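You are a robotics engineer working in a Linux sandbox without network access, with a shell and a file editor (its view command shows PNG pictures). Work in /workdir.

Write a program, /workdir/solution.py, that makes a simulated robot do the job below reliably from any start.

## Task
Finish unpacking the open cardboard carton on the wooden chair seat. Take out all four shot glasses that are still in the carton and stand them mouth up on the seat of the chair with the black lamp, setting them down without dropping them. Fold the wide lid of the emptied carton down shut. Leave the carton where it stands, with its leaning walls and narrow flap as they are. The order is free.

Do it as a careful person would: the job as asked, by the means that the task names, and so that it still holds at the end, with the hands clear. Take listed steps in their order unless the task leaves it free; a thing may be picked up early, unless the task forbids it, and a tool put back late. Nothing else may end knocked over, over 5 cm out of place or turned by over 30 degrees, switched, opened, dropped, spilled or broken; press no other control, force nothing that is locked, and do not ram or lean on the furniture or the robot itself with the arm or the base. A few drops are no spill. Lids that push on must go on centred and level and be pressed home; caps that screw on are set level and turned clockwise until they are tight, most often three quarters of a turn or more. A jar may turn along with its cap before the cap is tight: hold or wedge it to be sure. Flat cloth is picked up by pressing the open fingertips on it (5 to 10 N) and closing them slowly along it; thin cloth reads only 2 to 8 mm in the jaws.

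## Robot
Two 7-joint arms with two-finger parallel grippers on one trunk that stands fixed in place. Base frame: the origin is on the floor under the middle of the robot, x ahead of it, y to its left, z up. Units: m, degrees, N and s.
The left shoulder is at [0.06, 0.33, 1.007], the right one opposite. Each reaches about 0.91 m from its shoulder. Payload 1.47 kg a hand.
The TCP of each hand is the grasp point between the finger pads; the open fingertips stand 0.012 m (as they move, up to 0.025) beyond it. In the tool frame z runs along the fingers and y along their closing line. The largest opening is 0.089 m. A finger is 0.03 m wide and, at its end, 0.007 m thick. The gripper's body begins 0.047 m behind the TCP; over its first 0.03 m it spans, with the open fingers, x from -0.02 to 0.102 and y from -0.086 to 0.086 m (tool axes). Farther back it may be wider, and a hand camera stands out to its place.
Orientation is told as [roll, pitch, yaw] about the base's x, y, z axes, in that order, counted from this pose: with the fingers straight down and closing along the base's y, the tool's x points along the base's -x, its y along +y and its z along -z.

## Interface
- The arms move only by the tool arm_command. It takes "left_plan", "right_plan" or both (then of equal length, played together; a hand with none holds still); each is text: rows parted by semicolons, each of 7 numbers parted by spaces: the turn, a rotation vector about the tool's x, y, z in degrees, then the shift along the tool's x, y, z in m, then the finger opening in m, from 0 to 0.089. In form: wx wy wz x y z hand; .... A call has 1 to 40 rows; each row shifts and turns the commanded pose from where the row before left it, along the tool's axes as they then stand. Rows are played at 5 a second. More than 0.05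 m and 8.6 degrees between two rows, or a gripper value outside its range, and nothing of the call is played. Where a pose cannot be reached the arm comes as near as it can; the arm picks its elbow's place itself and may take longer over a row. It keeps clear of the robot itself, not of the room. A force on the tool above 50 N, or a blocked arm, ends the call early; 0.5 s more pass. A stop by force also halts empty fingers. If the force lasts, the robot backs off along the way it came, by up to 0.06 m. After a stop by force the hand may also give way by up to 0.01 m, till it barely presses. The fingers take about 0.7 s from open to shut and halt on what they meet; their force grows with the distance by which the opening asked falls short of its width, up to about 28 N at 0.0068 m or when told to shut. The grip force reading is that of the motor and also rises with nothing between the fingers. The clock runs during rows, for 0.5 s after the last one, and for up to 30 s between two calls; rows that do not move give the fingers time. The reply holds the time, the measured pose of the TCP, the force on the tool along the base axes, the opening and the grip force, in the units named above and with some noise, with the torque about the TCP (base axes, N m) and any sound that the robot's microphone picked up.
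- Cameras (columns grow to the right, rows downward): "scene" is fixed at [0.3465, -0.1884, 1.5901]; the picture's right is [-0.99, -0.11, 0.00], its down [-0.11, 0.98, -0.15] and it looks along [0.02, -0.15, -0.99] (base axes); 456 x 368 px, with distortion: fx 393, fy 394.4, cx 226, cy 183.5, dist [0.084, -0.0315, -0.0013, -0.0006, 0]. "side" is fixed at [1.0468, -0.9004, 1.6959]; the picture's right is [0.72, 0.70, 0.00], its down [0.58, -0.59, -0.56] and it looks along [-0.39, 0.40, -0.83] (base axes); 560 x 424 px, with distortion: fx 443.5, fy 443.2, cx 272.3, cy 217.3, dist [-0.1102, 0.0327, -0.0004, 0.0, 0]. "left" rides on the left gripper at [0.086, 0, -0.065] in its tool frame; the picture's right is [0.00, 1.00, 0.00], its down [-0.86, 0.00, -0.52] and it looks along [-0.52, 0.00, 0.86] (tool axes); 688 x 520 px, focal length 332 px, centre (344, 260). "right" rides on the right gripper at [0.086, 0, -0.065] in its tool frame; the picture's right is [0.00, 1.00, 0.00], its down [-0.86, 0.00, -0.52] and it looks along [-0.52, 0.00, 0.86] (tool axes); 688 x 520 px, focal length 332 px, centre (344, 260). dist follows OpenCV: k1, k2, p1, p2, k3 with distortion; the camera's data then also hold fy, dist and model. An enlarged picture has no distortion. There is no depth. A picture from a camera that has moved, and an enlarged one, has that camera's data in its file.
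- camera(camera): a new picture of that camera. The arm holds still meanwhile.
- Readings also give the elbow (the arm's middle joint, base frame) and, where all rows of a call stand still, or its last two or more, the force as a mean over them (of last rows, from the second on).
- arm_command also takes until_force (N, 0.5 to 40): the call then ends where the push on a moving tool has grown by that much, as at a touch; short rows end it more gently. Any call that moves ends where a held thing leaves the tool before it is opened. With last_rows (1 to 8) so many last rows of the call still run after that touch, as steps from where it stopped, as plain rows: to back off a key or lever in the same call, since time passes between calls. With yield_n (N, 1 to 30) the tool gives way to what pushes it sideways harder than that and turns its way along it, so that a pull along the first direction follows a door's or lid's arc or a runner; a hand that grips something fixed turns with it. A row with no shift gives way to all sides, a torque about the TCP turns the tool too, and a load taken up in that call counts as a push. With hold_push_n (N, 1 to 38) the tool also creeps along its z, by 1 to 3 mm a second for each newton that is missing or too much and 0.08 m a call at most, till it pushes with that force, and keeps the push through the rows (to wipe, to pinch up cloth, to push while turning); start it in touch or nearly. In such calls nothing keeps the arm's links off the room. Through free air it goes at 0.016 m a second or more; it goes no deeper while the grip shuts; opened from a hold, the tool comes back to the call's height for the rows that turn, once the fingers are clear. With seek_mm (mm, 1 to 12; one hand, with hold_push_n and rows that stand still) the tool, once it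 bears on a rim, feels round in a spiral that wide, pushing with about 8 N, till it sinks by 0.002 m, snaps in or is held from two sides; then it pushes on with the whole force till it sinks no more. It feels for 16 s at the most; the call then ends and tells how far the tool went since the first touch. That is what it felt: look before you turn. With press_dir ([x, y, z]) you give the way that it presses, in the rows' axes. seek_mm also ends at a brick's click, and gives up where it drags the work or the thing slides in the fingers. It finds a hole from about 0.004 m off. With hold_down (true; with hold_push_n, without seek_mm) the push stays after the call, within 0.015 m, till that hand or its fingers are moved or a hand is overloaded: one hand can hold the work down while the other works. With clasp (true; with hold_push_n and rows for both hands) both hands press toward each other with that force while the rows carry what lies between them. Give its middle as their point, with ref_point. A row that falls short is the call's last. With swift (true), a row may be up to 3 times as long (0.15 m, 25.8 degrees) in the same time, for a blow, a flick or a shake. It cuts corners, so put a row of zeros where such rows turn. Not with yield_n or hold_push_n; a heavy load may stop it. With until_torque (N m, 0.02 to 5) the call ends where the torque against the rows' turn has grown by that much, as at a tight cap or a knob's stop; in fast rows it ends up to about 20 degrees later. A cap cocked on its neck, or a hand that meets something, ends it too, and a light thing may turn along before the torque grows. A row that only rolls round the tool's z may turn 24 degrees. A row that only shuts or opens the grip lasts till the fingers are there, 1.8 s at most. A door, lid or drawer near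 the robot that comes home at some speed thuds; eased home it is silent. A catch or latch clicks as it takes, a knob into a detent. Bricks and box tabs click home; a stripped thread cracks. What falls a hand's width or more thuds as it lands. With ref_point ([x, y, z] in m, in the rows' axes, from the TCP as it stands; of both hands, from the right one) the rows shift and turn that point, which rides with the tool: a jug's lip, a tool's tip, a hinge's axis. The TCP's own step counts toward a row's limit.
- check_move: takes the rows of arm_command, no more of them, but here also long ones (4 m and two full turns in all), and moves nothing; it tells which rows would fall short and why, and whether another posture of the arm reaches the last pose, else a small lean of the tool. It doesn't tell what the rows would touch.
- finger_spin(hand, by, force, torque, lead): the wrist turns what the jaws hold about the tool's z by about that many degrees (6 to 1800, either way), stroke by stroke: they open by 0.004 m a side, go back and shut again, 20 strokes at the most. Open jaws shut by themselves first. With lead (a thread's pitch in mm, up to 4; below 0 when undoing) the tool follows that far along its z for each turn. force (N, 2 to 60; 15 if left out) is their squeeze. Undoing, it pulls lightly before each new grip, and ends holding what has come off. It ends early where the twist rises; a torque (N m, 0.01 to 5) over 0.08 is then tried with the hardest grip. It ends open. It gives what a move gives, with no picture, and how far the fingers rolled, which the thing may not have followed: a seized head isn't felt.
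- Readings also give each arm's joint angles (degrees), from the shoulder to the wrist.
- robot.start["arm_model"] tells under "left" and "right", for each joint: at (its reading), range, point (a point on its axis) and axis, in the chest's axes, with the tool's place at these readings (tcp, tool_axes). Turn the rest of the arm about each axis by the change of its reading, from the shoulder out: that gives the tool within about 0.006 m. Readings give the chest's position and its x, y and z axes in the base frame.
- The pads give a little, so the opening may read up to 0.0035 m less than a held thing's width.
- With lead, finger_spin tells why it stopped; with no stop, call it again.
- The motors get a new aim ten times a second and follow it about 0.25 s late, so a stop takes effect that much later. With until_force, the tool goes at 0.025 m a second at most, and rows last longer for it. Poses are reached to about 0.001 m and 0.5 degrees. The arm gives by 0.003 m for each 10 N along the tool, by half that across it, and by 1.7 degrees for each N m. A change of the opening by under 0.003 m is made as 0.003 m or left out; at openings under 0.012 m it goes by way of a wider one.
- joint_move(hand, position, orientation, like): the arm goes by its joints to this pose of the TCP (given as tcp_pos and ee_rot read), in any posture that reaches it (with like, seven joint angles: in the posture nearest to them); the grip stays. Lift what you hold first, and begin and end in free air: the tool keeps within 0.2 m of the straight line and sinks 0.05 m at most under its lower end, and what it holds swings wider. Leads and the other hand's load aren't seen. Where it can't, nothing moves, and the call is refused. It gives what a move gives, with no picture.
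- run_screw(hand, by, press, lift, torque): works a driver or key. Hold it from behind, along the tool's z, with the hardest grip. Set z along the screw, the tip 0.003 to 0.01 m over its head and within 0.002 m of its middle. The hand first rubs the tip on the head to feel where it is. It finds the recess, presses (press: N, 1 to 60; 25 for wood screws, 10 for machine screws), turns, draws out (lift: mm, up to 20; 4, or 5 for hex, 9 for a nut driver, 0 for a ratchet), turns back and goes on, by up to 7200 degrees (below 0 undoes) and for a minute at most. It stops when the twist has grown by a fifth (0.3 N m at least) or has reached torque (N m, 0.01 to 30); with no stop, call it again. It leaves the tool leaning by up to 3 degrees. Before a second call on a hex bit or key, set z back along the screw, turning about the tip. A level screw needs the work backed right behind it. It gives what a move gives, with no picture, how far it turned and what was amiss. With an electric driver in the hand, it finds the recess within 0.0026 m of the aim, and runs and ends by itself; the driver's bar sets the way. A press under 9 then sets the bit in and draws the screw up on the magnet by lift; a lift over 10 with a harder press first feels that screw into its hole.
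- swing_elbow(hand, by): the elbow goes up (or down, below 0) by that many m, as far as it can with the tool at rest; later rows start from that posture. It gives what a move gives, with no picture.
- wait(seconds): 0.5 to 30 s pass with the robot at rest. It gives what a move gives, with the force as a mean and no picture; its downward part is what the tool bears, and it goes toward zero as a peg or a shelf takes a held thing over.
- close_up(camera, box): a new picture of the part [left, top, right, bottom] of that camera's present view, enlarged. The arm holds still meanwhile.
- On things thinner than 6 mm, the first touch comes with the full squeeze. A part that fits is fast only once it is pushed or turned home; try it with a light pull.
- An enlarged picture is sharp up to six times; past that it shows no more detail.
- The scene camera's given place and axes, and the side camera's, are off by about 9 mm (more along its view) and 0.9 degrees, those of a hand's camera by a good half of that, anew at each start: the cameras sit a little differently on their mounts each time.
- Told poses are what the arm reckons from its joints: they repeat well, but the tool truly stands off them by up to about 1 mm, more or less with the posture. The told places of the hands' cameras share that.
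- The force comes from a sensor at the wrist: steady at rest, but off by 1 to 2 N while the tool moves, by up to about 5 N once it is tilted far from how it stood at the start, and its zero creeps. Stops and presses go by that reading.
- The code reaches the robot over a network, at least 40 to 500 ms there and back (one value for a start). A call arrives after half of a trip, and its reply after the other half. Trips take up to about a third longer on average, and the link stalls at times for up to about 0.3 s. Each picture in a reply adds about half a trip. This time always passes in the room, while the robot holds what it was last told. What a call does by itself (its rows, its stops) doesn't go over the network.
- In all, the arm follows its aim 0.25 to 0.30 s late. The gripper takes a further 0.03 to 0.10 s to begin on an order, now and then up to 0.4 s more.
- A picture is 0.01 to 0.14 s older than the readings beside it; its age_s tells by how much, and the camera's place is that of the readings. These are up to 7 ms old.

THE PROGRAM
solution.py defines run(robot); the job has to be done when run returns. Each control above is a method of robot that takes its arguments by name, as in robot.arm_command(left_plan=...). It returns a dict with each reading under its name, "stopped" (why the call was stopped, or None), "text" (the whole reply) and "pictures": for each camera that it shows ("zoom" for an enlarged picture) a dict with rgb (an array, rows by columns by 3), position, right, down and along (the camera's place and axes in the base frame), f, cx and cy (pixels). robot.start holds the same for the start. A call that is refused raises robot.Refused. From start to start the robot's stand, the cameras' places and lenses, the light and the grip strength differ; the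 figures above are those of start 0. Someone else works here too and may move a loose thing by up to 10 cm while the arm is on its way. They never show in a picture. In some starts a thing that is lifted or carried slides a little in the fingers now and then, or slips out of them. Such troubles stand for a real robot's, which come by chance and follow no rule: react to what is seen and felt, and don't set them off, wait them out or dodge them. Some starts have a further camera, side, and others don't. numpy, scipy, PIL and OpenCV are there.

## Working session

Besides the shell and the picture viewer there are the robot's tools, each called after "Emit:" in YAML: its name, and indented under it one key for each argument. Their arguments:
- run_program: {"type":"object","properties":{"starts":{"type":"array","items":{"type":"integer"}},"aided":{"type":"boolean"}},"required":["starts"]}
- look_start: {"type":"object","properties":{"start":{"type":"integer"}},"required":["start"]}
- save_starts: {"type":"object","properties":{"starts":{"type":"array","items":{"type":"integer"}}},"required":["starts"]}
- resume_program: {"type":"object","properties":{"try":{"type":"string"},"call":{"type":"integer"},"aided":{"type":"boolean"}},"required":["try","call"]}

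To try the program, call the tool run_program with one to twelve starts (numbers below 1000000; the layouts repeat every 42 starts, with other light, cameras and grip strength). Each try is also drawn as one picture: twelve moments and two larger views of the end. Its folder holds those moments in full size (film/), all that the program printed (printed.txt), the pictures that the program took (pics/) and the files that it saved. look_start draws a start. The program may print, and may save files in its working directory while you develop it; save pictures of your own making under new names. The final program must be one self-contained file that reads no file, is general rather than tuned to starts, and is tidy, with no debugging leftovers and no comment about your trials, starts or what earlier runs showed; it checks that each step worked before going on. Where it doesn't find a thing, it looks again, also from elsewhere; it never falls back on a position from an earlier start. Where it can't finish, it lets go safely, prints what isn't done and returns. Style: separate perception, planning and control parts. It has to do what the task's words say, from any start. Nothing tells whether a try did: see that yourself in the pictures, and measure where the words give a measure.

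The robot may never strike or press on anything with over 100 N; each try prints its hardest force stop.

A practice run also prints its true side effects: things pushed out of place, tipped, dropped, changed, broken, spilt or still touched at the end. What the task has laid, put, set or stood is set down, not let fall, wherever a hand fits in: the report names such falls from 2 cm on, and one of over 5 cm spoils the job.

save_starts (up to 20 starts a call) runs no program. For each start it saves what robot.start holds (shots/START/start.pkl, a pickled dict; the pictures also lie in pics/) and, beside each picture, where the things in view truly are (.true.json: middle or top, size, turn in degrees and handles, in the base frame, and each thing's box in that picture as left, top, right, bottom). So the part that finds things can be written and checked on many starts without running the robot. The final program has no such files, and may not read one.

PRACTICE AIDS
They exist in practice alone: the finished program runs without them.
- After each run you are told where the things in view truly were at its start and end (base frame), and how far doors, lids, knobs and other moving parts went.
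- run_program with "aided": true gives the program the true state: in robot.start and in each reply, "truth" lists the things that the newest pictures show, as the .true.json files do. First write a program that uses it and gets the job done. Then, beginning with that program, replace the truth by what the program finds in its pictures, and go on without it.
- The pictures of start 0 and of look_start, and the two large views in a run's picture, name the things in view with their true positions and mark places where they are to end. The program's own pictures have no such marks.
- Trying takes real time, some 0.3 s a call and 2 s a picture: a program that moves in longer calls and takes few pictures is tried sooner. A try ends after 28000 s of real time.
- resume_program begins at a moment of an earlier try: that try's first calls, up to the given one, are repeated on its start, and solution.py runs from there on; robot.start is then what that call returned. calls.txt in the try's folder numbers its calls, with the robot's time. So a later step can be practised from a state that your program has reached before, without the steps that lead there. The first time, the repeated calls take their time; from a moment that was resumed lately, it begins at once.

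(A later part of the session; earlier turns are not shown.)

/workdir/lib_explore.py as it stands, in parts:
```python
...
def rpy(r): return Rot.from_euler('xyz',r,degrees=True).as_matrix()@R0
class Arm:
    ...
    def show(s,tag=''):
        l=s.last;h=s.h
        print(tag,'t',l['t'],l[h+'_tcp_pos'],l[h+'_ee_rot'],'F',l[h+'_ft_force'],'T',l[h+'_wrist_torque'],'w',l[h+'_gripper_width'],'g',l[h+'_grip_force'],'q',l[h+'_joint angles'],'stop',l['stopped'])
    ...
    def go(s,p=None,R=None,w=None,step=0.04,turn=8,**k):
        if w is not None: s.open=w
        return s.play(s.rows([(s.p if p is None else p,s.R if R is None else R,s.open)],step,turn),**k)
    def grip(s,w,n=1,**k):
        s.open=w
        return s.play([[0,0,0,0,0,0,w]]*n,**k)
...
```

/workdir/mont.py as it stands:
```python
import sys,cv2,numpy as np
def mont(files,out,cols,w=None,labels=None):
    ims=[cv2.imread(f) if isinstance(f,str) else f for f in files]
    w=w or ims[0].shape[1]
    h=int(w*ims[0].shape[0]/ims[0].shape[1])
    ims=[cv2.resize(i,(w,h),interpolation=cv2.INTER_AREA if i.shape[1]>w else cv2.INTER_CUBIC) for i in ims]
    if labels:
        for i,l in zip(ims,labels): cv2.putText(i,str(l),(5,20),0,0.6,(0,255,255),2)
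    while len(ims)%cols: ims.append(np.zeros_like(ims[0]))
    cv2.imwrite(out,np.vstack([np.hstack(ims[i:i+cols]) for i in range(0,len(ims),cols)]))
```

View /workdir/view/a.png

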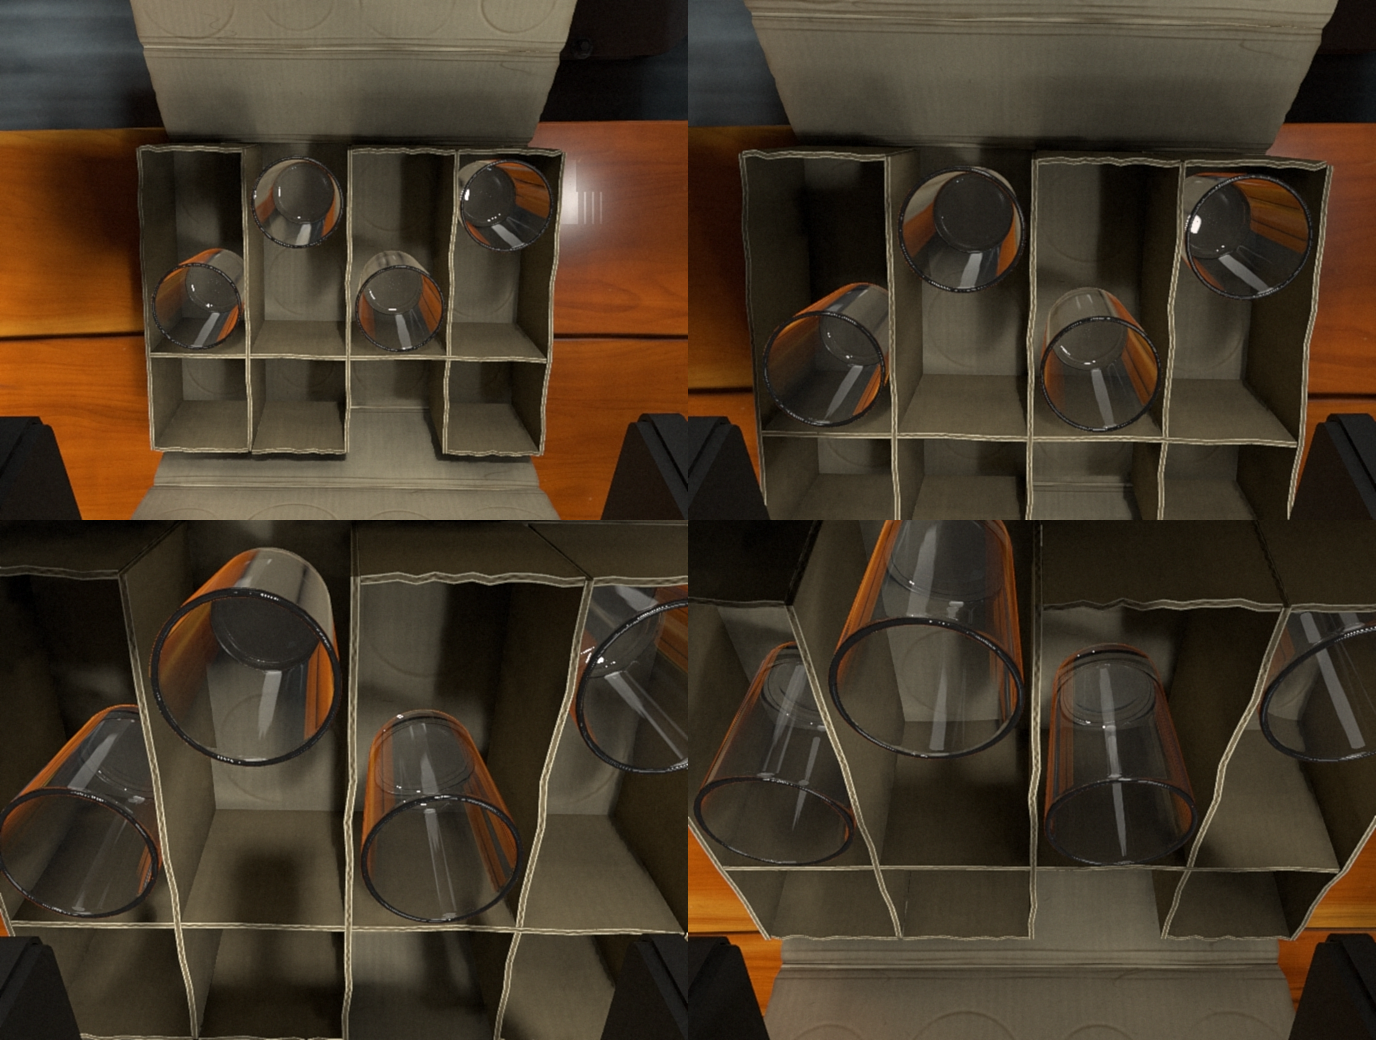

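```bash
cd /workdir; cat >> lib_explore.py <<'E'
def things(r,name): return [t for t in r['truth'] if t['name']==name]
def one(r,name):
    t=things(r,name); return t[0] if t else None
def cframe(r):
    b=one(r,'chair carton back wall');ax=np.array(b['axis']);ax/=np.linalg.norm(ax)
    u=np.array([ax[1],-ax[0],0]);c=np.array(b['pivot'])-0.0815*u;c[2]=0
    return c,u,ax,np.degrees(np.arctan2(u[1],u[0]))
Z=np.array([0,0,1.])
def turn(axis,deg): return Rot.from_rotvec(np.array(axis)*np.radians(deg)).as_matrix()
def gl(r): return [(t['centre'],t['tilt']) for t in things(r,'shot glass')]
E
cat lib_explore.py > solution.py; cat >> solution.py <<'E'
def run(robot):
    a=Arm(robot,'right');b=Arm(robot,'left')
    c,u,v,yaw=cframe(robot.start)
    G=sorted([np.array(t['centre']) for t in things(robot.start,'shot glass')],key=lambda g:(g-c)@v)
    b.go([0.35,0.4,0.9]);b.show()
    a.last=b.last
    R=rpy([0,0,yaw+90])
    a.go(c-0.03*u+0.68*Z,R,0.03);a.show()
    spots=[(0.06,-0.27),(-0.02,-0.27),(0.06,-0.19),(-0.02,-0.19)]
    for g,sp in zip(G,spots):
        s=1 if (g-c)@u<-0.027 else -1
        Rg=turn(v,4*s)@R
        p=g+s*0.019*u;p[2]=0.516+0.002
        a.go(p+0.05*Z,Rg,0.03);a.show('above')
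        robot.camera(camera='right')
        a.go(p,step=0.01,until_force=3);a.show('in')
        a.grip(0.0,1);a.show('grip')
        print(gl(robot.camera(camera='right')))
        a.go(p+0.085*Z,step=0.015);a.show('lift')
        print(gl(robot.camera(camera='right')))
        q=c+sp[0]*u+sp[1]*v+s*0.019*u;q[2]=p[2]+0.085
        a.go(q,step=0.03);q[2]=p[2]+0.01
        a.go(q,step=0.02);a.show('low')
        print(gl(robot.camera(camera='right')))
        q[2]=p[2]-0.008
        a.go(q,step=0.002,until_force=2.5);a.show('touch')
        a.grip(0.03,2);a.show('open')
        a.go(a.p+0.06*Z,step=0.02);a.show('up')
        print(gl(robot.camera(camera='right')))
E
```

```text
(no output)
```

Emit:
run_program:
  starts: [0]
  aided: true

```text
start 0: the program ran to its end; ended at 82 s after 58 calls; force stops 0; side effects: chair carton glass middle4 tipped; chair carton glass middle4 was dropped, not set down; picture: runs/004_start0/film.png
truly, at the start (base frame, m): shot glass middle [0.339, -0.195, 0.484], turned 93.0 degrees; right chair seat top [0.51, -0.585, 0.45], turned -90.0 degrees; shot glass middle [0.389, -0.35, 0.484], turned -132.0 degrees; shot glass middle [0.391, -0.247, 0.484], turned 102.0 degrees; shot glass middle [0.336, -0.298, 0.484], turned 94.0 degrees; chair carton lid middle [0.484, -0.275, 0.581], turned to 72.0 degrees (shut 0.0, open 100.0); lamp head middle [0.579, -0.719, 0.862], turned to -0.1 degrees (shut -20.0, open 70.0); lamp button middle [0.651, -0.719, 0.869], slid to -0.0 (shut 0.0, open 0.002); chair carton slotted tuck middle [0.224, -0.27, 0.537], turned to 0.0 degrees (shut 0.0, open 80.0); chair carton top flap middle [0.24, -0.27, 0.514], turned to 100.0 degrees (shut 0.0, open 100.0); chair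 carton middle [0.39, -0.273, 0.483], turned -91.0 degrees; chair carton back wall middle [0.48, -0.275, 0.485], turned to 14.0 degrees (shut 0.0, open 90.0); chair carton front wall middle [0.285, -0.271, 0.475], turned to 45.0 degrees (shut 0.0, open 90.0); left wooden chair middle [0.578, -0.124, 0.467], turned -90.0 degrees
truly, at the end (base frame, m): shot glass middle [0.33, -0.163, 0.484], turned 95.0 degrees; right chair seat top [0.51, -0.585, 0.45], turned -90.0 degrees; shot glass middle [0.4, -0.429, 0.471], turned 171.0 degrees; shot glass middle [0.383, -0.214, 0.484], turned 104.0 degrees; shot glass middle [0.331, -0.266, 0.484], turned 97.0 degrees; chair carton lid middle [0.477, -0.235, 0.581], turned to 72.0 degrees (shut 0.0, open 100.0); chair carton middle [0.383, -0.237, 0.483], turned -89.0 degrees; chair carton back wall middle [0.473, -0.235, 0.485], turned to 14.0 degrees (shut 0.0, open 90.0); chair carton front wall middle [0.278, -0.239, 0.475], turned to 45.3 degrees (shut 0.0, open 90.0); chair carton top flap middle [0.233, -0.24, 0.513], turned to 100.1 degrees (shut 0.0, open 100.0); chair carton slotted tuck middle [0.217, -0.24, 0.537], turned to 0.0 degrees (shut 0.0, open 80.0); right wooden chair middle [0.58, -0.576, 0.467], turned -90.0 degrees; work lamp middle [0.647, -0.672, 0.662], turned -90.0 degrees; left wooden chair middle [0.578, -0.124, 0.467], turned -90.0 degrees; lamp head middle [0.579, -0.719, 0.862], turned to -0.1 degrees (shut -20.0, open 70.0)
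truly, parts that move: chair carton lid turns from 0 (shut) to 100 (open) degrees: 72 at the start, 72 to 72 on the way, 72 at the end; lamp head turns from -20 (shut) to 70 (open) degrees: -0.1 at the start, -0.1 to -0.1 on the way, -0.1 at the end; lamp button slides from 0 (shut) to 2 (open) mm: -0 at the start, -0 to -0 on the way, -0 at the end; chair carton slotted tuck turns from 0 (shut) to 80 (open) degrees: 0 at the start, 0 to 0 on the way, 0 at the end; chair carton top flap turns from 0 (shut) to 100 (open) degrees: 100 at the start, 100 to 100.1 on the way, 100.1 at the end; chair carton back wall turns from 0 (shut) to 90 (open) degrees: 14 at the start, 14 to 14 on the way, 14 at the end; chair carton front wall turns from 0 (shut) to 90 (open) degrees: 45 at the start, 45 to 45.3 on the way, 45.3 at the end; shelf carton top flap turns from 0 (shut) to 100 (open) degrees: -0 at the start, -0 to -0 on the way, -0 at the end
5] T [-0.02, 0.02, 0.01] w 0.03 g 0.0 q [-80.8, 81.0, 42.5, 119.5, -112.2, 41.8, 136.3] stop None
up t 63.7 [0.4273, -0.4648, 0.5711] [-3.9, -0.2, 88.8] F [-0.1, 0.3, 0.1] T [-0.06, -0.02, 0.0] w 0.03 g 0.0 q [-84.6, 72.6, 48.0, 127.4, -105.6, 43.5, 134.6] stop None
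[([0.33, -0.163, 0.484], 0), ([0.389, -0.429, 0.471], 86), ([0.383, -0.214, 0.484], 0), ([0.331, -0.266, 0.484], 0)]
above t 66.1 [0.3576, -0.1949, 0.5671] [3.9, 0.4, 88.9] F [0.0, -0.2, -0.2] T [0.02, -0.01, 0.01] w 0.03 g 0.1 q [-55.5, 85.3, 54.7, 135.1, -108.9, 63.1, 173.0] stop None
in t 68.5 [0.3582, -0.1944, 0.542] [3.9, 0.2, 89.0] F [-0.5, 1.0, 1.9] T [-0.11, -0.01, 0.01] w 0.03 g 0.0 q [-53.7, 87.7, 51.6, 131.9, -111.7, 61.3, 173.2] stop stopped in row 4 (right hand): the force on the tool changed by as much as was asked; the commanded pose now lies on the row's line, as far along as the tool got
grip t 69.8 [0.3575, -0.1949, 0.542] [3.9, 0.2, 89.0] F [0.0, 0.3, 0.0] T [-0.04, 0.01, 0.01] w 0.0 g 22.8 q [-53.8, 87.6, 51.5, 132.0, -111.7, 61.3, 173.2] stop None
[([0.33, -0.163, 0.484], 0), ([0.389, -0.429, 0.471], 86), ([0.383, -0.214, 0.484], 0), ([0.331, -0.266, 0.484], 0)]
lift t 71.7 [0.3587, -0.1956, 0.6027] [3.9, 0.2, 89.0] F [0.0, 0.3, -0.1] T [-0.05, 0.0, 0.01] w 0.0 g 22.7 q [-57.9, 81.4, 59.3, 138.9, -104.1, 64.2, 172.2] stop None
[([0.33, -0.163, 0.484], 0), ([0.389, -0.429, 0.471], 86), ([0.383, -0.214, 0.484], 0), ([0.331, -0.266, 0.484], 0)]
low t 76.1 [0.3848, -0.4636, 0.5274] [3.9, 0.2, 89.0] F [0.1, 0.0, -0.1] T [0.01, 0.03, 0.0] w 0.0 g 23.1 q [-84.7, 78.4, 45.0, 125.3, -105.5, 50.1, 132.0] stop None
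[([0.33, -0.163, 0.484], 0), ([0.389, -0.429, 0.471], 86), ([0.383, -0.214, 0.484], 0), ([0.331, -0.266, 0.484], 0)]
touch t 78.5 [0.3841, -0.4639, 0.5192] [3.9, 0.2, 89.0] F [0.2, 0.4, 0.9] T [-0.05, 0.02, 0.0] w 0.0 g 22.9 q [-84.1, 79.5, 44.1, 124.2, -106.4, 49.6, 132.3] stop stopped in row 7 (right hand): the force on the tool changed by as much as was asked; the commanded pose now lies on the row's line, as far along as the tool got
open t 80.0 [0.386, -0.463, 0.5215] [3.6, 0.1, 89.0] F [0.7, 0.8, 5.5] T [0.02, -0.09, 0.01] w 0.03 g 1.0 q [-84.3, 79.3, 44.3, 124.5, -106.4, 49.5, 132.3] stop None
up t 81.3 [0.3841, -0.4628, 0.5793] [3.8, 0.3, 89.0] F [0.0, 0.1, 0.1] T [-0.01, 0.0, 0.0] w 0.03 g 0.0 q [-88.1, 71.0, 50.3, 131.9, -99.4, 51.2, 130.7] stop None
[([0.33, -0.163, 0.484], 0), ([0.4, -0.429, 0.471], 86), ([0.383, -0.214, 0.484], 0), ([0.331, -0.266, 0.484], 0)]
```

```bash
cd /workdir; cut -c1-230 runs/004_start0/printed.txt | head -40;  python3 -c "
from mont import mont
import glob
f=sorted(glob.glob('runs/004_start0/pics/*right.png'))[1:13]
mont(f,'view/a.png',4,500,[x[-13:-10] for x in f])
"
```

```text
 t 3.6 [0.3492, 0.3997, 0.8997] [-0.1, 0.0, 0.0] F [-0.1, 0.0, -0.3] T [0.0, -0.02, 0.0] w 0.0888 g 0.1 q [20.3, -35.2, -33.2, 155.4, -21.9, 57.1, -175.5] stop None
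 t 6.7 [0.359, -0.2728, 0.6808] [0.1, 0.1, 88.9] F [0.2, -0.1, 0.3] T [0.02, 0.02, 0.0] w 0.0304 g 0.0 q [-26.3, 22.7, 23.8, 154.4, -62.5, 10.2, 149.0] stop None
above t 8.6 [0.3713, -0.3488, 0.5673] [-4.2, -0.2, 89.0] F [0.2, 0.2, 0.7] T [-0.03, 0.04, 0.0] w 0.0304 g 0.2 q [-53.1, 56.3, 29.8, 136.5, -118.4, 25.0, 175.0] stop None
in t 12.3 [0.369, -0.3504, 0.5181] [-4.1, -0.1, 89.0] F [0.1, -0.1, 0.3] T [0.02, 0.02, 0.0] w 0.0304 g 0.0 q [-56.8, 68.4, 30.4, 130.6, -125.0, 31.3, 174.3] stop None
grip t 14.4 [0.3692, -0.3505, 0.5183] [-4.1, -0.1, 89.0] F [-0.1, -0.1, 0.2] T [-0.04, 0.0, 0.0] w 0.01 g 28.0 q [-56.8, 68.4, 30.5, 130.7, -124.9, 31.3, 174.2] stop None
[([0.339, -0.195, 0.484], 0), ([0.387, -0.351, 0.484], 0), ([0.391, -0.247, 0.484], 0), ([0.336, -0.298, 0.484], 0)]
lift t 16.6 [0.37, -0.3489, 0.6035] [-4.1, -0.1, 89.0] F [-0.4, 0.0, -1.1] T [0.0, -0.06, 0.0] w 0.01 g 28.1 q [-71.1, 58.4, 44.8, 143.5, -112.4, 37.2, 162.6] stop None
[([0.339, -0.195, 0.484], 0), ([0.387, -0.349, 0.569], 0), ([0.391, -0.247, 0.484], 0), ([0.336, -0.298, 0.484], 0)]
low t 20.5 [0.4251, -0.5438, 0.5278] [-4.1, -0.1, 89.0] F [-0.3, 0.5, -0.4] T [-0.07, -0.02, 0.0] w 0.01 g 27.8 q [-75.9, 69.8, 32.7, 115.3, -97.5, 27.0, 125.0] stop None
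[([0.339, -0.195, 0.484], 0), ([0.442, -0.544, 0.494], 0), ([0.391, -0.247, 0.484], 0), ([0.336, -0.298, 0.484], 0)]
touch t 23.1 [0.4259, -0.5436, 0.5163] [-4.1, -0.1, 89.0] F [-0.1, -0.1, 0.4] T [0.02, 0.0, 0.0] w 0.01 g 27.9 q [-75.0, 71.7, 31.8, 113.5, -98.4, 26.6, 125.6] stop stopped in row 8 (right hand): the force on the tool changed by a
open t 24.4 [0.4259, -0.5436, 0.5161] [-4.1, -0.1, 88.9] F [-0.1, -0.1, -0.1] T [0.02, 0.01, 0.0] w 0.0292 g 0.1 q [-75.0, 71.7, 31.8, 113.5, -98.4, 26.7, 125.6] stop None
up t 25.9 [0.4251, -0.5439, 0.576] [-4.1, -0.1, 88.9] F [-0.3, -0.1, -0.2] T [0.02, -0.02, 0.0] w 0.0292 g 0.0 q [-78.0, 61.5, 35.6, 121.8, -90.7, 27.2, 121.6] stop None
[([0.339, -0.195, 0.484], 0), ([0.453, -0.545, 0.542], 0), ([0.391, -0.247, 0.484], 0), ([0.336, -0.298, 0.484], 0)]
above t 28.4 [0.3565, -0.2976, 0.5684] [3.9, 0.1, 88.8] F [0.0, 0.3, 0.1] T [-0.03, 0.0, 0.0] w 0.0296 g 0.1 q [-58.8, 65.6, 42.4, 138.1, -104.4, 41.9, 164.6] stop None
in t 30.8 [0.3553, -0.2976, 0.5416] [3.9, -0.1, 88.7] F [-0.5, -0.3, 1.8] T [-0.02, -0.01, -0.01] w 0.0292 g 0.1 q [-56.9, 69.9, 39.3, 134.6, -108.3, 41.4, 166.2] stop stopped in row 4 (right hand): the force on the tool changed b
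grip t 32.1 [0.3554, -0.2984, 0.5417] [3.9, -0.1, 88.7] F [-0.2, 0.2, 0.2] T [-0.02, -0.03, 0.0] w 0.0 g 20.8 q [-57.0, 69.9, 39.3, 134.6, -108.2, 41.3, 166.0] stop None
[([0.33, -0.163, 0.484], 0), ([0.4, -0.431, 0.471], 86), ([0.383, -0.214, 0.484], 0), ([0.331, -0.266, 0.484], 0)]
lift t 34.2 [0.3552, -0.2987, 0.6033] [3.9, -0.1, 88.7] F [-0.1, 0.3, -0.1] T [-0.04, -0.01, 0.0] w 0.0 g 20.6 q [-61.4, 58.9, 46.1, 142.6, -98.5, 40.5, 162.0] stop None
[([0.33, -0.163, 0.484], 0), ([0.4, -0.431, 0.471], 86), ([0.383, -0.214, 0.484], 0), ([0.331, -0.266, 0.484], 0)]
low t 39.3 [0.3829, -0.5436, 0.528] [3.9, -0.1, 88.7] F [-0.3, 0.3, 0.2] T [-0.04, -0.04, 0.01] w 0.0 g 20.4 q [-77.1, 67.5, 32.7, 119.0, -90.8, 33.3, 120.1] stop None
[([0.33, -0.163, 0.484], 0), ([0.4, -0.431, 0.471], 86), ([0.383, -0.214, 0.484], 0), ([0.331, -0.266, 0.484], 0)]
touch t 43.0 [0.3825, -0.5438, 0.5099] [3.9, -0.1, 88.7] F [-0.2, 0.2, 0.1] T [-0.03, -0.03, 0.0] w 0.0 g 21.5 q [-75.8, 70.3, 31.1, 116.4, -92.4, 32.5, 120.9] stop None
open t 44.6 [0.3834, -0.5436, 0.5099] [3.9, -0.1, 88.7] F [-0.2, 0.3, 0.2] T [-0.05, -0.03, 0.0] w 0.03 g 0.1 q [-75.7, 70.4, 31.1, 116.3, -92.3, 32.6, 120.9] stop None
up t 45.9 [0.3824, -0.5432, 0.5695] [3.9, 0.0, 88.7] F [0.2, 0.2, 0.1] T [-0.02, 0.04, 0.0] w 0.03 g 0.0 q [-80.0, 60.8, 36.3, 124.5, -86.0, 34.5, 117.6] stop None
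[([0.33, -0.163, 0.484], 0), ([0.4, -0.431, 0.471], 86), ([0.383, -0.214, 0.484], 0), ([0.331, -0.266, 0.484], 0)]
above t 48.5 [0.3734, -0.2476, 0.5692] [-3.9, -0.1, 88.8] F [-0.2, 0.0, 0.1] T [0.01, -0.04, 0.0] w 0.03 g 0.0 q [-60.5, 76.0, 49.2, 138.9, -118.3, 52.7, 175.3] stop None
in t 50.9 [0.3719, -0.2465, 0.5418] [-3.9, -0.2, 88.8] F [0.1, 0.1, 0.7] T [0.01, -0.01, 0.01] w 0.03 g 0.0 q [-60.0, 81.2, 46.7, 135.7, -122.5, 53.7, 175.3] stop stopped in row 4 (right hand): the force on the tool changed by as 
grip t 52.0 [0.372, -0.2468, 0.5417] [-3.9, -0.2, 88.8] F [-0.1, 0.4, 0.1] T [-0.05, -0.01, 0.0] w 0.0 g 22.5 q [-60.0, 81.2, 46.6, 135.7, -122.5, 53.6, 175.2] stop None
[([0.33, -0.163, 0.484], 0), ([0.4, -0.431, 0.471], 86), ([0.383, -0.214, 0.484], 0), ([0.331, -0.266, 0.484], 0)]
lift t 54.0 [0.3716, -0.2471, 0.6029] [-3.9, -0.2, 88.8] F [-0.1, 0.2, -0.3] T [-0.04, -0.02, 0.0] w 0.0 g 22.7 q [-67.0, 76.3, 55.8, 143.7, -115.0, 58.2, 171.7] stop None
[([0.33, -0.163, 0.484], 0), ([0.4, -0.431, 0.471], 86), ([0.383, -0.214, 0.484], 0), ([0.331, -0.266, 0.484], 0)]
low t 58.1 [0.4262, -0.4634, 0.5276] [-3.8, -0.3, 88.8] F [0.0, 0.2, 0.4] T [-0.02, 0.0, 0.0] w 0.0 g 22.9 q [-81.9, 78.8, 43.9, 122.0, -110.7, 42.5, 136.2] stop None
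[([0.33, -0.163, 0.484], 0), ([0.4, -0.431, 0.471], 86), ([0.383, -0.214, 0.484], 0), ([0.331, -0.266, 0.484], 0)]
touch t 60.9 [0.4266, -0.4653, 0.5103] [-3.9, -0.2, 88.8] F [0.0, -0.1, 0.2] T [0.0, 0.01, 0.01] w 0.0 g 22.3 q [-80.8, 81.2, 42.4, 119.3, -112.3, 41.8, 136.4] stop None
open t 62.4 [0.427, -0.4653, 0.5113] [-3.9, -0.2, 88.8] F [0.3, 0.0, 0.5] T [-0.02, 0.02, 0.01] w 0.03 g 0.0 q [-80.8, 81.0, 42.5, 119.5, -112.2, 41.8, 136.3] stop None
up t 63.7 [0.4273, -0.4648, 0.5711] [-3.9, -0.2, 88.8] F [-0.1, 0.3, 0.1] T [-0.06, -0.02, 0.0] w 0.03 g 0.0 q [-84.6, 72.6, 48.0, 127.4, -105.6, 43.5, 134.6] stop None
[([0.33, -0.163, 0.484], 0), ([0.389, -0.429, 0.471], 86), ([0.383, -0.214, 0.484], 0), ([0.331, -0.266, 0.484], 0)]
above t 66.1 [0.3576, -0.1949, 0.5671] [3.9, 0.4, 88.9] F [0.0, -0.2, -0.2] T [0.02, -0.01, 0.01] w 0.03 g 0.1 q [-55.5, 85.3, 54.7, 135.1, -108.9, 63.1, 173.0] stop None
in t 68.5 [0.3582, -0.1944, 0.542] [3.9, 0.2, 89.0] F [-0.5, 1.0, 1.9] T [-0.11, -0.01, 0.01] w 0.03 g 0.0 q [-53.7, 87.7, 51.6, 131.9, -111.7, 61.3, 173.2] stop stopped in row 4 (right hand): the force on the tool changed by as m
```

View /workdir/view/a.png

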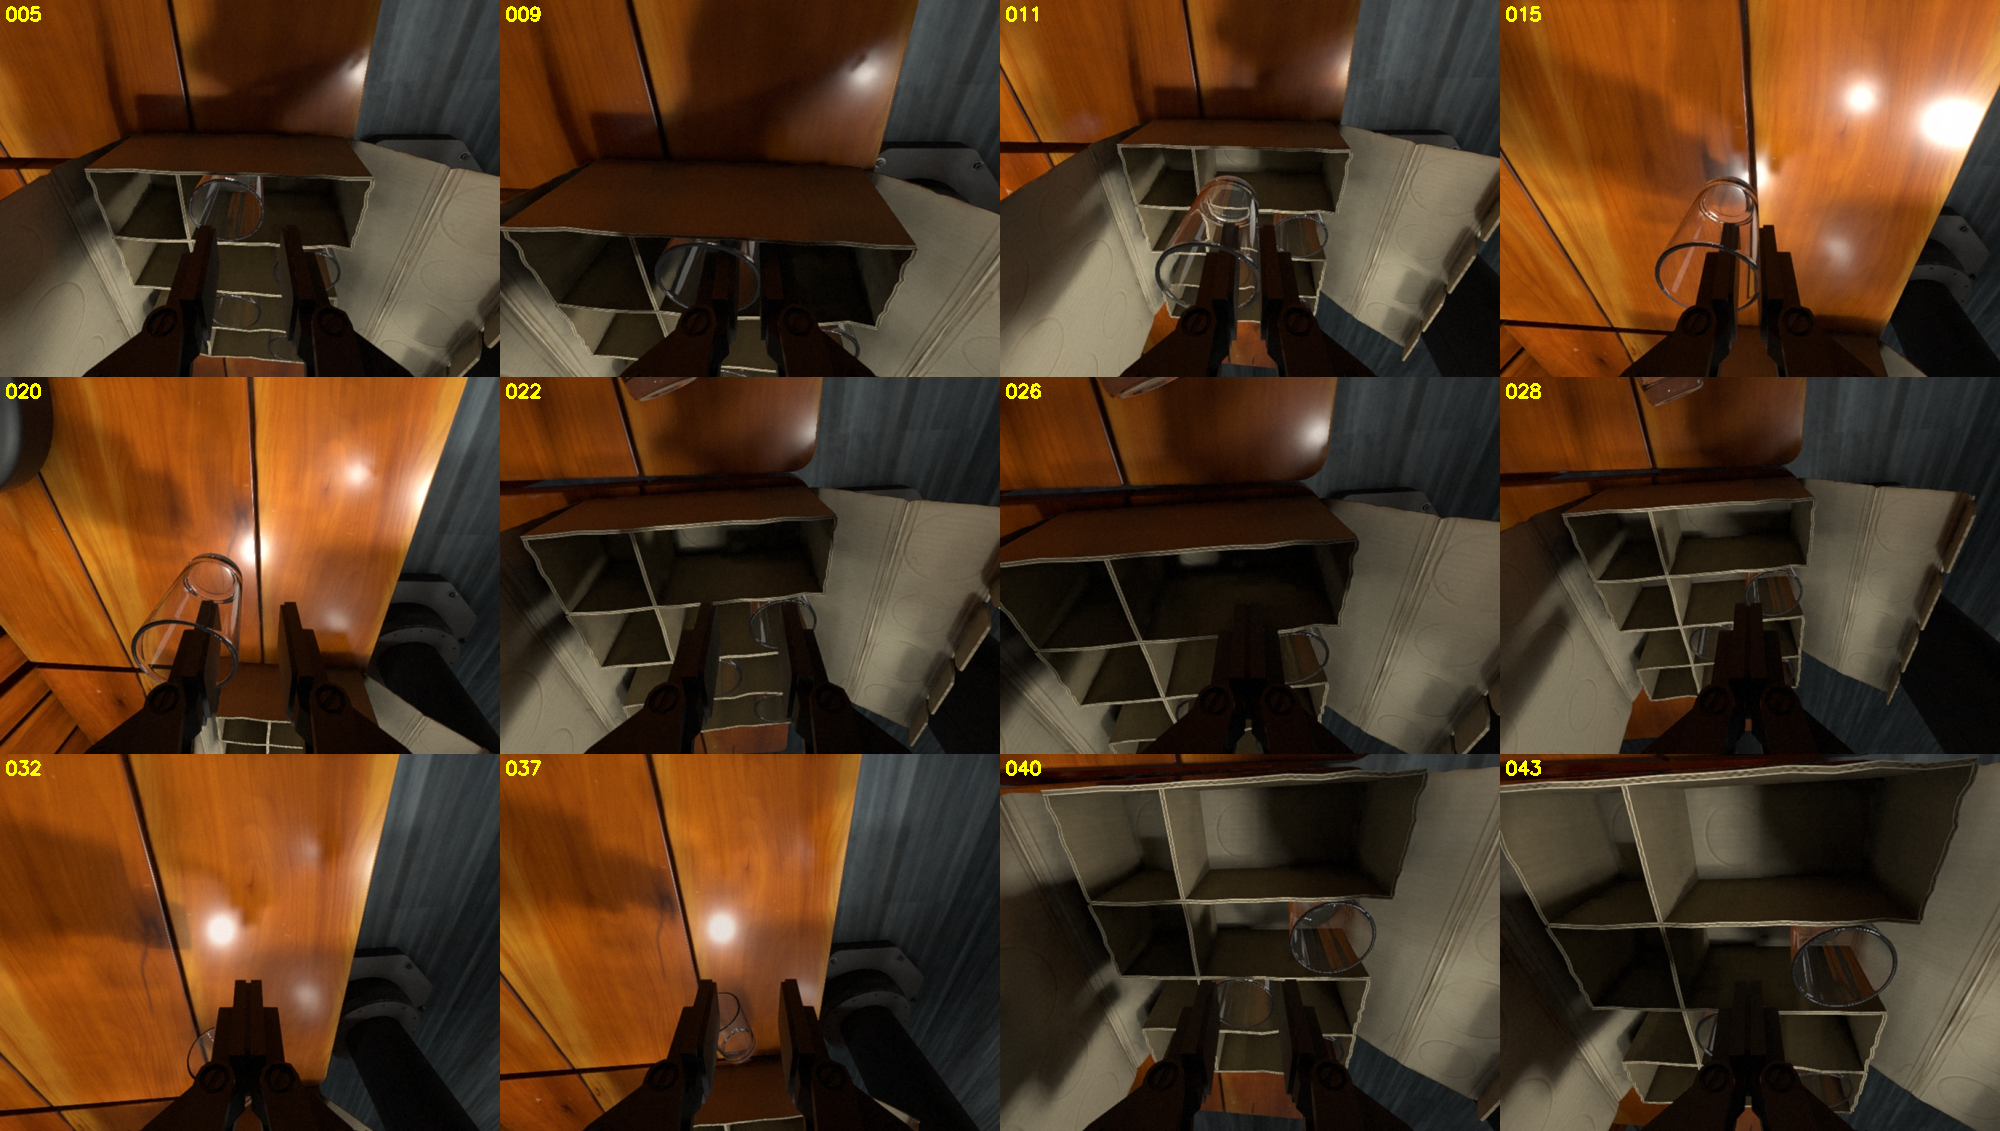

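```bash
cd /workdir; cat lib_explore.py > solution.py; cat >> solution.py <<'E'
def near(r,p):
    return min([np.array(t['centre']) for t in things(r,'shot glass')],key=lambda g:np.linalg.norm((g-p)[:2]))
def run(robot):
    a=Arm(robot,'right');b=Arm(robot,'left')
    c,u,v,yaw=cframe(robot.start)
    G=sorted([np.array(t['centre']) for t in things(robot.start,'shot glass')],key=lambda g:(g-c)@v)
    b.go([0.35,0.4,0.9]);b.show()
    a.last=b.last
    R=rpy([0,0,yaw+90])
    a.go(c-0.03*u+0.68*Z,R,0.03);a.show()
    spots=[(0.06,-0.27),(-0.02,-0.27),(0.06,-0.19),(-0.02,-0.19)]
    for g,sp in zip(G,spots):
        s=1 if (g-c)@u<-0.027 else -1
        p=g+s*0.017*u;p[2]=0.516+0.002
        a.go(p+0.05*Z,R,0.028);a.show('above')
        a.go(p,step=0.01,until_force=3);a.show('in')
        a.go(p+s*0.034*u,step=0.004,until_force=3);a.show('drag')
        print(gl(robot.camera(camera='right')))
        a.go(p+s*0.026*u,step=0.004);a.show('back')
        a.go(a.p+0.04*Z,step=0.015);a.show('out')
        r=robot.camera(camera='right');print(gl(r),one(r,'chair carton'))
        p=near(r,g);p[2]=0.516-0.004
        a.go(p+0.04*Z,R,0.062)
        a.go(p,step=0.01,until_force=3);a.show('in')
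        a.grip(0.0,1);a.show('grip')
        print(gl(robot.camera(camera='right')))
        a.go(p+0.085*Z,step=0.015);a.show('lift')
        print(gl(robot.camera(camera='right')))
        q=c+sp[0]*u+sp[1]*v;q[2]=p[2]+0.085
        a.go(q,step=0.03);q[2]=p[2]+0.01
        a.go(q,step=0.02);a.show('low')
        q[2]=p[2]-0.008
        a.go(q,step=0.002,until_force=2.5);a.show('touch')
        a.grip(0.065,2);a.show('open')
        a.go(a.p+0.06*Z,step=0.02);a.show('up')
        print(gl(robot.camera(camera='right')))
    a.go(a.p+0.12*Z,w=0.0)
    a.go(c+0.1*u+0.72*Z);a.show('over lid')
E
```

```text
(no output)
```

Emit:
run_program:
  starts: [0]
  aided: true

```text
start 0: the program ran to its end; ended at 117 s after 80 calls; force stops 0; side effects: none; picture: runs/005_start0/film.png
truly, at the start (base frame, m): shot glass middle [0.339, -0.195, 0.484], turned 93.0 degrees; right chair seat top [0.51, -0.585, 0.45], turned -90.0 degrees; shot glass middle [0.389, -0.35, 0.484], turned -132.0 degrees; shot glass middle [0.391, -0.247, 0.484], turned 102.0 degrees; shot glass middle [0.336, -0.298, 0.484], turned 94.0 degrees; chair carton lid middle [0.484, -0.275, 0.581], turned to 72.0 degrees (shut 0.0, open 100.0); lamp head middle [0.579, -0.719, 0.862], turned to -0.1 degrees (shut -20.0, open 70.0); lamp button middle [0.651, -0.719, 0.869], slid to -0.0 (shut 0.0, open 0.002); chair carton slotted tuck middle [0.224, -0.27, 0.537], turned to 0.0 degrees (shut 0.0, open 80.0); chair carton top flap middle [0.24, -0.27, 0.514], turned to 100.0 degrees (shut 0.0, open 100.0); chair carton middle [0.39, -0.273, 0.483], turned -91.0 degrees; chair carton back wall middle [0.48, -0.275, 0.485], turned to 14.0 degrees (shut 0.0, open 90.0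); chair carton front wall middle [0.285, -0.271, 0.475], turned to 45.0 degrees (shut 0.0, open 90.0); left wooden chair middle [0.578, -0.124, 0.467], turned -90.0 degrees
truly, at the end (base frame, m): shot glass middle [0.366, -0.463, 0.482], turned 94.0 degrees; right chair seat top [0.51, -0.585, 0.45], turned -90.0 degrees; shot glass middle [0.441, -0.544, 0.482], turned -135.0 degrees; shot glass middle [0.445, -0.464, 0.482], turned 94.0 degrees; shot glass middle [0.363, -0.543, 0.482], turned 96.0 degrees; chair carton lid middle [0.493, -0.275, 0.579], turned to 72.6 degrees (shut 0.0, open 100.0); chair carton back wall middle [0.483, -0.275, 0.484], turned to 17.6 degrees (shut 0.0, open 90.0); chair carton middle [0.391, -0.273, 0.483], turned -92.0 degrees; chair carton front wall middle [0.286, -0.27, 0.475], turned to 45.8 degrees (shut 0.0, open 90.0); chair carton slotted tuck middle [0.224, -0.268, 0.536], turned to 0.0 degrees (shut 0.0, open 80.0); chair carton top flap middle [0.24, -0.269, 0.513], turned to 100.5 degrees (shut 0.0, open 100.0); left wooden chair middle [0.578, -0.124, 0.467], turned -90.0 degrees; right wooden chair middle [0.58, -0.576, 0.467], turned -90.0 degrees
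truly, parts that move: chair carton lid turns from 0 (shut) to 100 (open) degrees: 72 at the start, 72 to 72.6 on the way, 72.6 at the end; lamp head turns from -20 (shut) to 70 (open) degrees: -0.1 at the start, -0.1 to -0.1 on the way, -0.1 at the end; lamp button slides from 0 (shut) to 2 (open) mm: -0 at the start, -0 to -0 on the way, -0 at the end; chair carton slotted tuck turns from 0 (shut) to 80 (open) degrees: 0 at the start, 0 to 0 on the way, 0 at the end; chair carton top flap turns from 0 (shut) to 100 (open) degrees: 100 at the start, 100 to 100.5 on the way, 100.5 at the end; chair carton back wall turns from 0 (shut) to 90 (open) degrees: 14 at the start, 14 to 17.6 on the way, 17.6 at the end; chair carton front wall turns from 0 (shut) to 90 (open) degrees: 45 at the start, 45 to 45.8 on the way, 45.8 at the end; shelf carton top flap turns from 0 (shut) to 100 (open) degrees: -0 at the start, -0 to -0 on the way, -0 at the end
82], 0)]
back t 94.9 [0.3817, -0.1962, 0.5179] [0.2, 0.0, 89.0] F [-0.2, -0.2, 0.2] T [0.03, -0.03, 0.0] w 0.0284 g 0.1 q [-54.7, 93.3, 50.8, 127.6, -118.9, 62.4, 172.3] stop None
out t 96.2 [0.3811, -0.1965, 0.5576] [0.2, 0.0, 88.9] F [0.2, 0.1, -0.1] T [-0.01, 0.03, 0.0] w 0.0284 g 0.0 q [-56.7, 88.7, 54.8, 132.8, -114.4, 64.0, 172.4] stop None
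[([0.364, -0.196, 0.484], 0), ([0.441, -0.544, 0.482], 0), ([0.445, -0.464, 0.482], 0), ([0.363, -0.543, 0.482], 0)] {'name': 'chair carton', 'centre': [0.391, -0.273, 0.483], 'size': [0.208, 0.164, 0.066], 'yaw': -92.0, 'tilt': 0, 'foot_top_z': [0.45, 0.515]}
in t 99.7 [0.3638, -0.1956, 0.5115] [0.2, 0.0, 88.9] F [-0.2, 0.1, 0.1] T [-0.02, -0.04, 0.01] w 0.0624 g 0.2 q [-55.0, 93.4, 48.9, 129.3, -121.2, 62.0, 174.5] stop None
grip t 101.6 [0.3641, -0.1957, 0.5118] [0.2, 0.0, 88.9] F [-0.4, 0.2, 0.1] T [-0.03, -0.08, 0.01] w 0.0452 g 27.5 q [-55.0, 93.3, 48.9, 129.3, -121.3, 61.9, 174.6] stop None
[([0.364, -0.196, 0.484], 0), ([0.441, -0.544, 0.482], 0), ([0.445, -0.464, 0.482], 0), ([0.363, -0.543, 0.482], 0)]
lift t 103.7 [0.3637, -0.1975, 0.5971] [0.1, 0.0, 88.9] F [-0.1, 0.1, -0.5] T [-0.01, -0.02, 0.0] w 0.0452 g 28.0 q [-60.2, 84.3, 58.8, 140.0, -111.1, 66.0, 173.8] stop None
[([0.363, -0.197, 0.569], 0), ([0.441, -0.544, 0.482], 0), ([0.445, -0.464, 0.482], 0), ([0.363, -0.543, 0.482], 0)]
low t 108.0 [0.3658, -0.4633, 0.5213] [0.2, 0.0, 88.9] F [-0.3, 0.2, -0.2] T [-0.02, -0.04, 0.01] w 0.0452 g 27.2 q [-89.3, 78.8, 42.7, 128.7, -114.1, 46.9, 135.2] stop None
touch t 110.4 [0.3663, -0.4633, 0.5099] [0.2, 0.0, 89.0] F [-0.2, 0.1, 0.4] T [-0.04, 0.0, 0.01] w 0.0452 g 27.9 q [-88.4, 80.4, 41.6, 126.9, -115.2, 46.5, 135.5] stop stopped in row 9 (right hand): the force on the tool changed by as much as was asked; the commanded pose now lies on the row's line, as far along as the tool got
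open t 111.7 [0.3663, -0.4633, 0.5099] [0.2, 0.0, 89.0] F [-0.2, 0.3, 0.1] T [-0.05, -0.03, 0.01] w 0.0648 g 0.1 q [-88.4, 80.4, 41.6, 126.9, -115.2, 46.5, 135.4] stop None
up t 113.2 [0.3652, -0.4628, 0.5695] [0.1, 0.0, 88.9] F [-0.2, 0.5, 0.2] T [-0.07, -0.03, 0.01] w 0.0648 g 0.1 q [-92.3, 71.6, 47.5, 135.1, -108.2, 47.6, 133.8] stop None
[([0.366, -0.463, 0.482], 0), ([0.441, -0.544, 0.482], 0), ([0.445, -0.464, 0.482], 0), ([0.363, -0.543, 0.482], 0)]
over lid t 116.8 [0.4903, -0.2755, 0.7224] [0.3, 0.2, 89.0] F [-0.3, 0.3, 0.0] T [-0.04, -0.05, 0.0] w 0.0 g 21.7 q [-64.5, 61.9, 71.7, 129.2, -77.0, 59.5, 147.4] stop None
```

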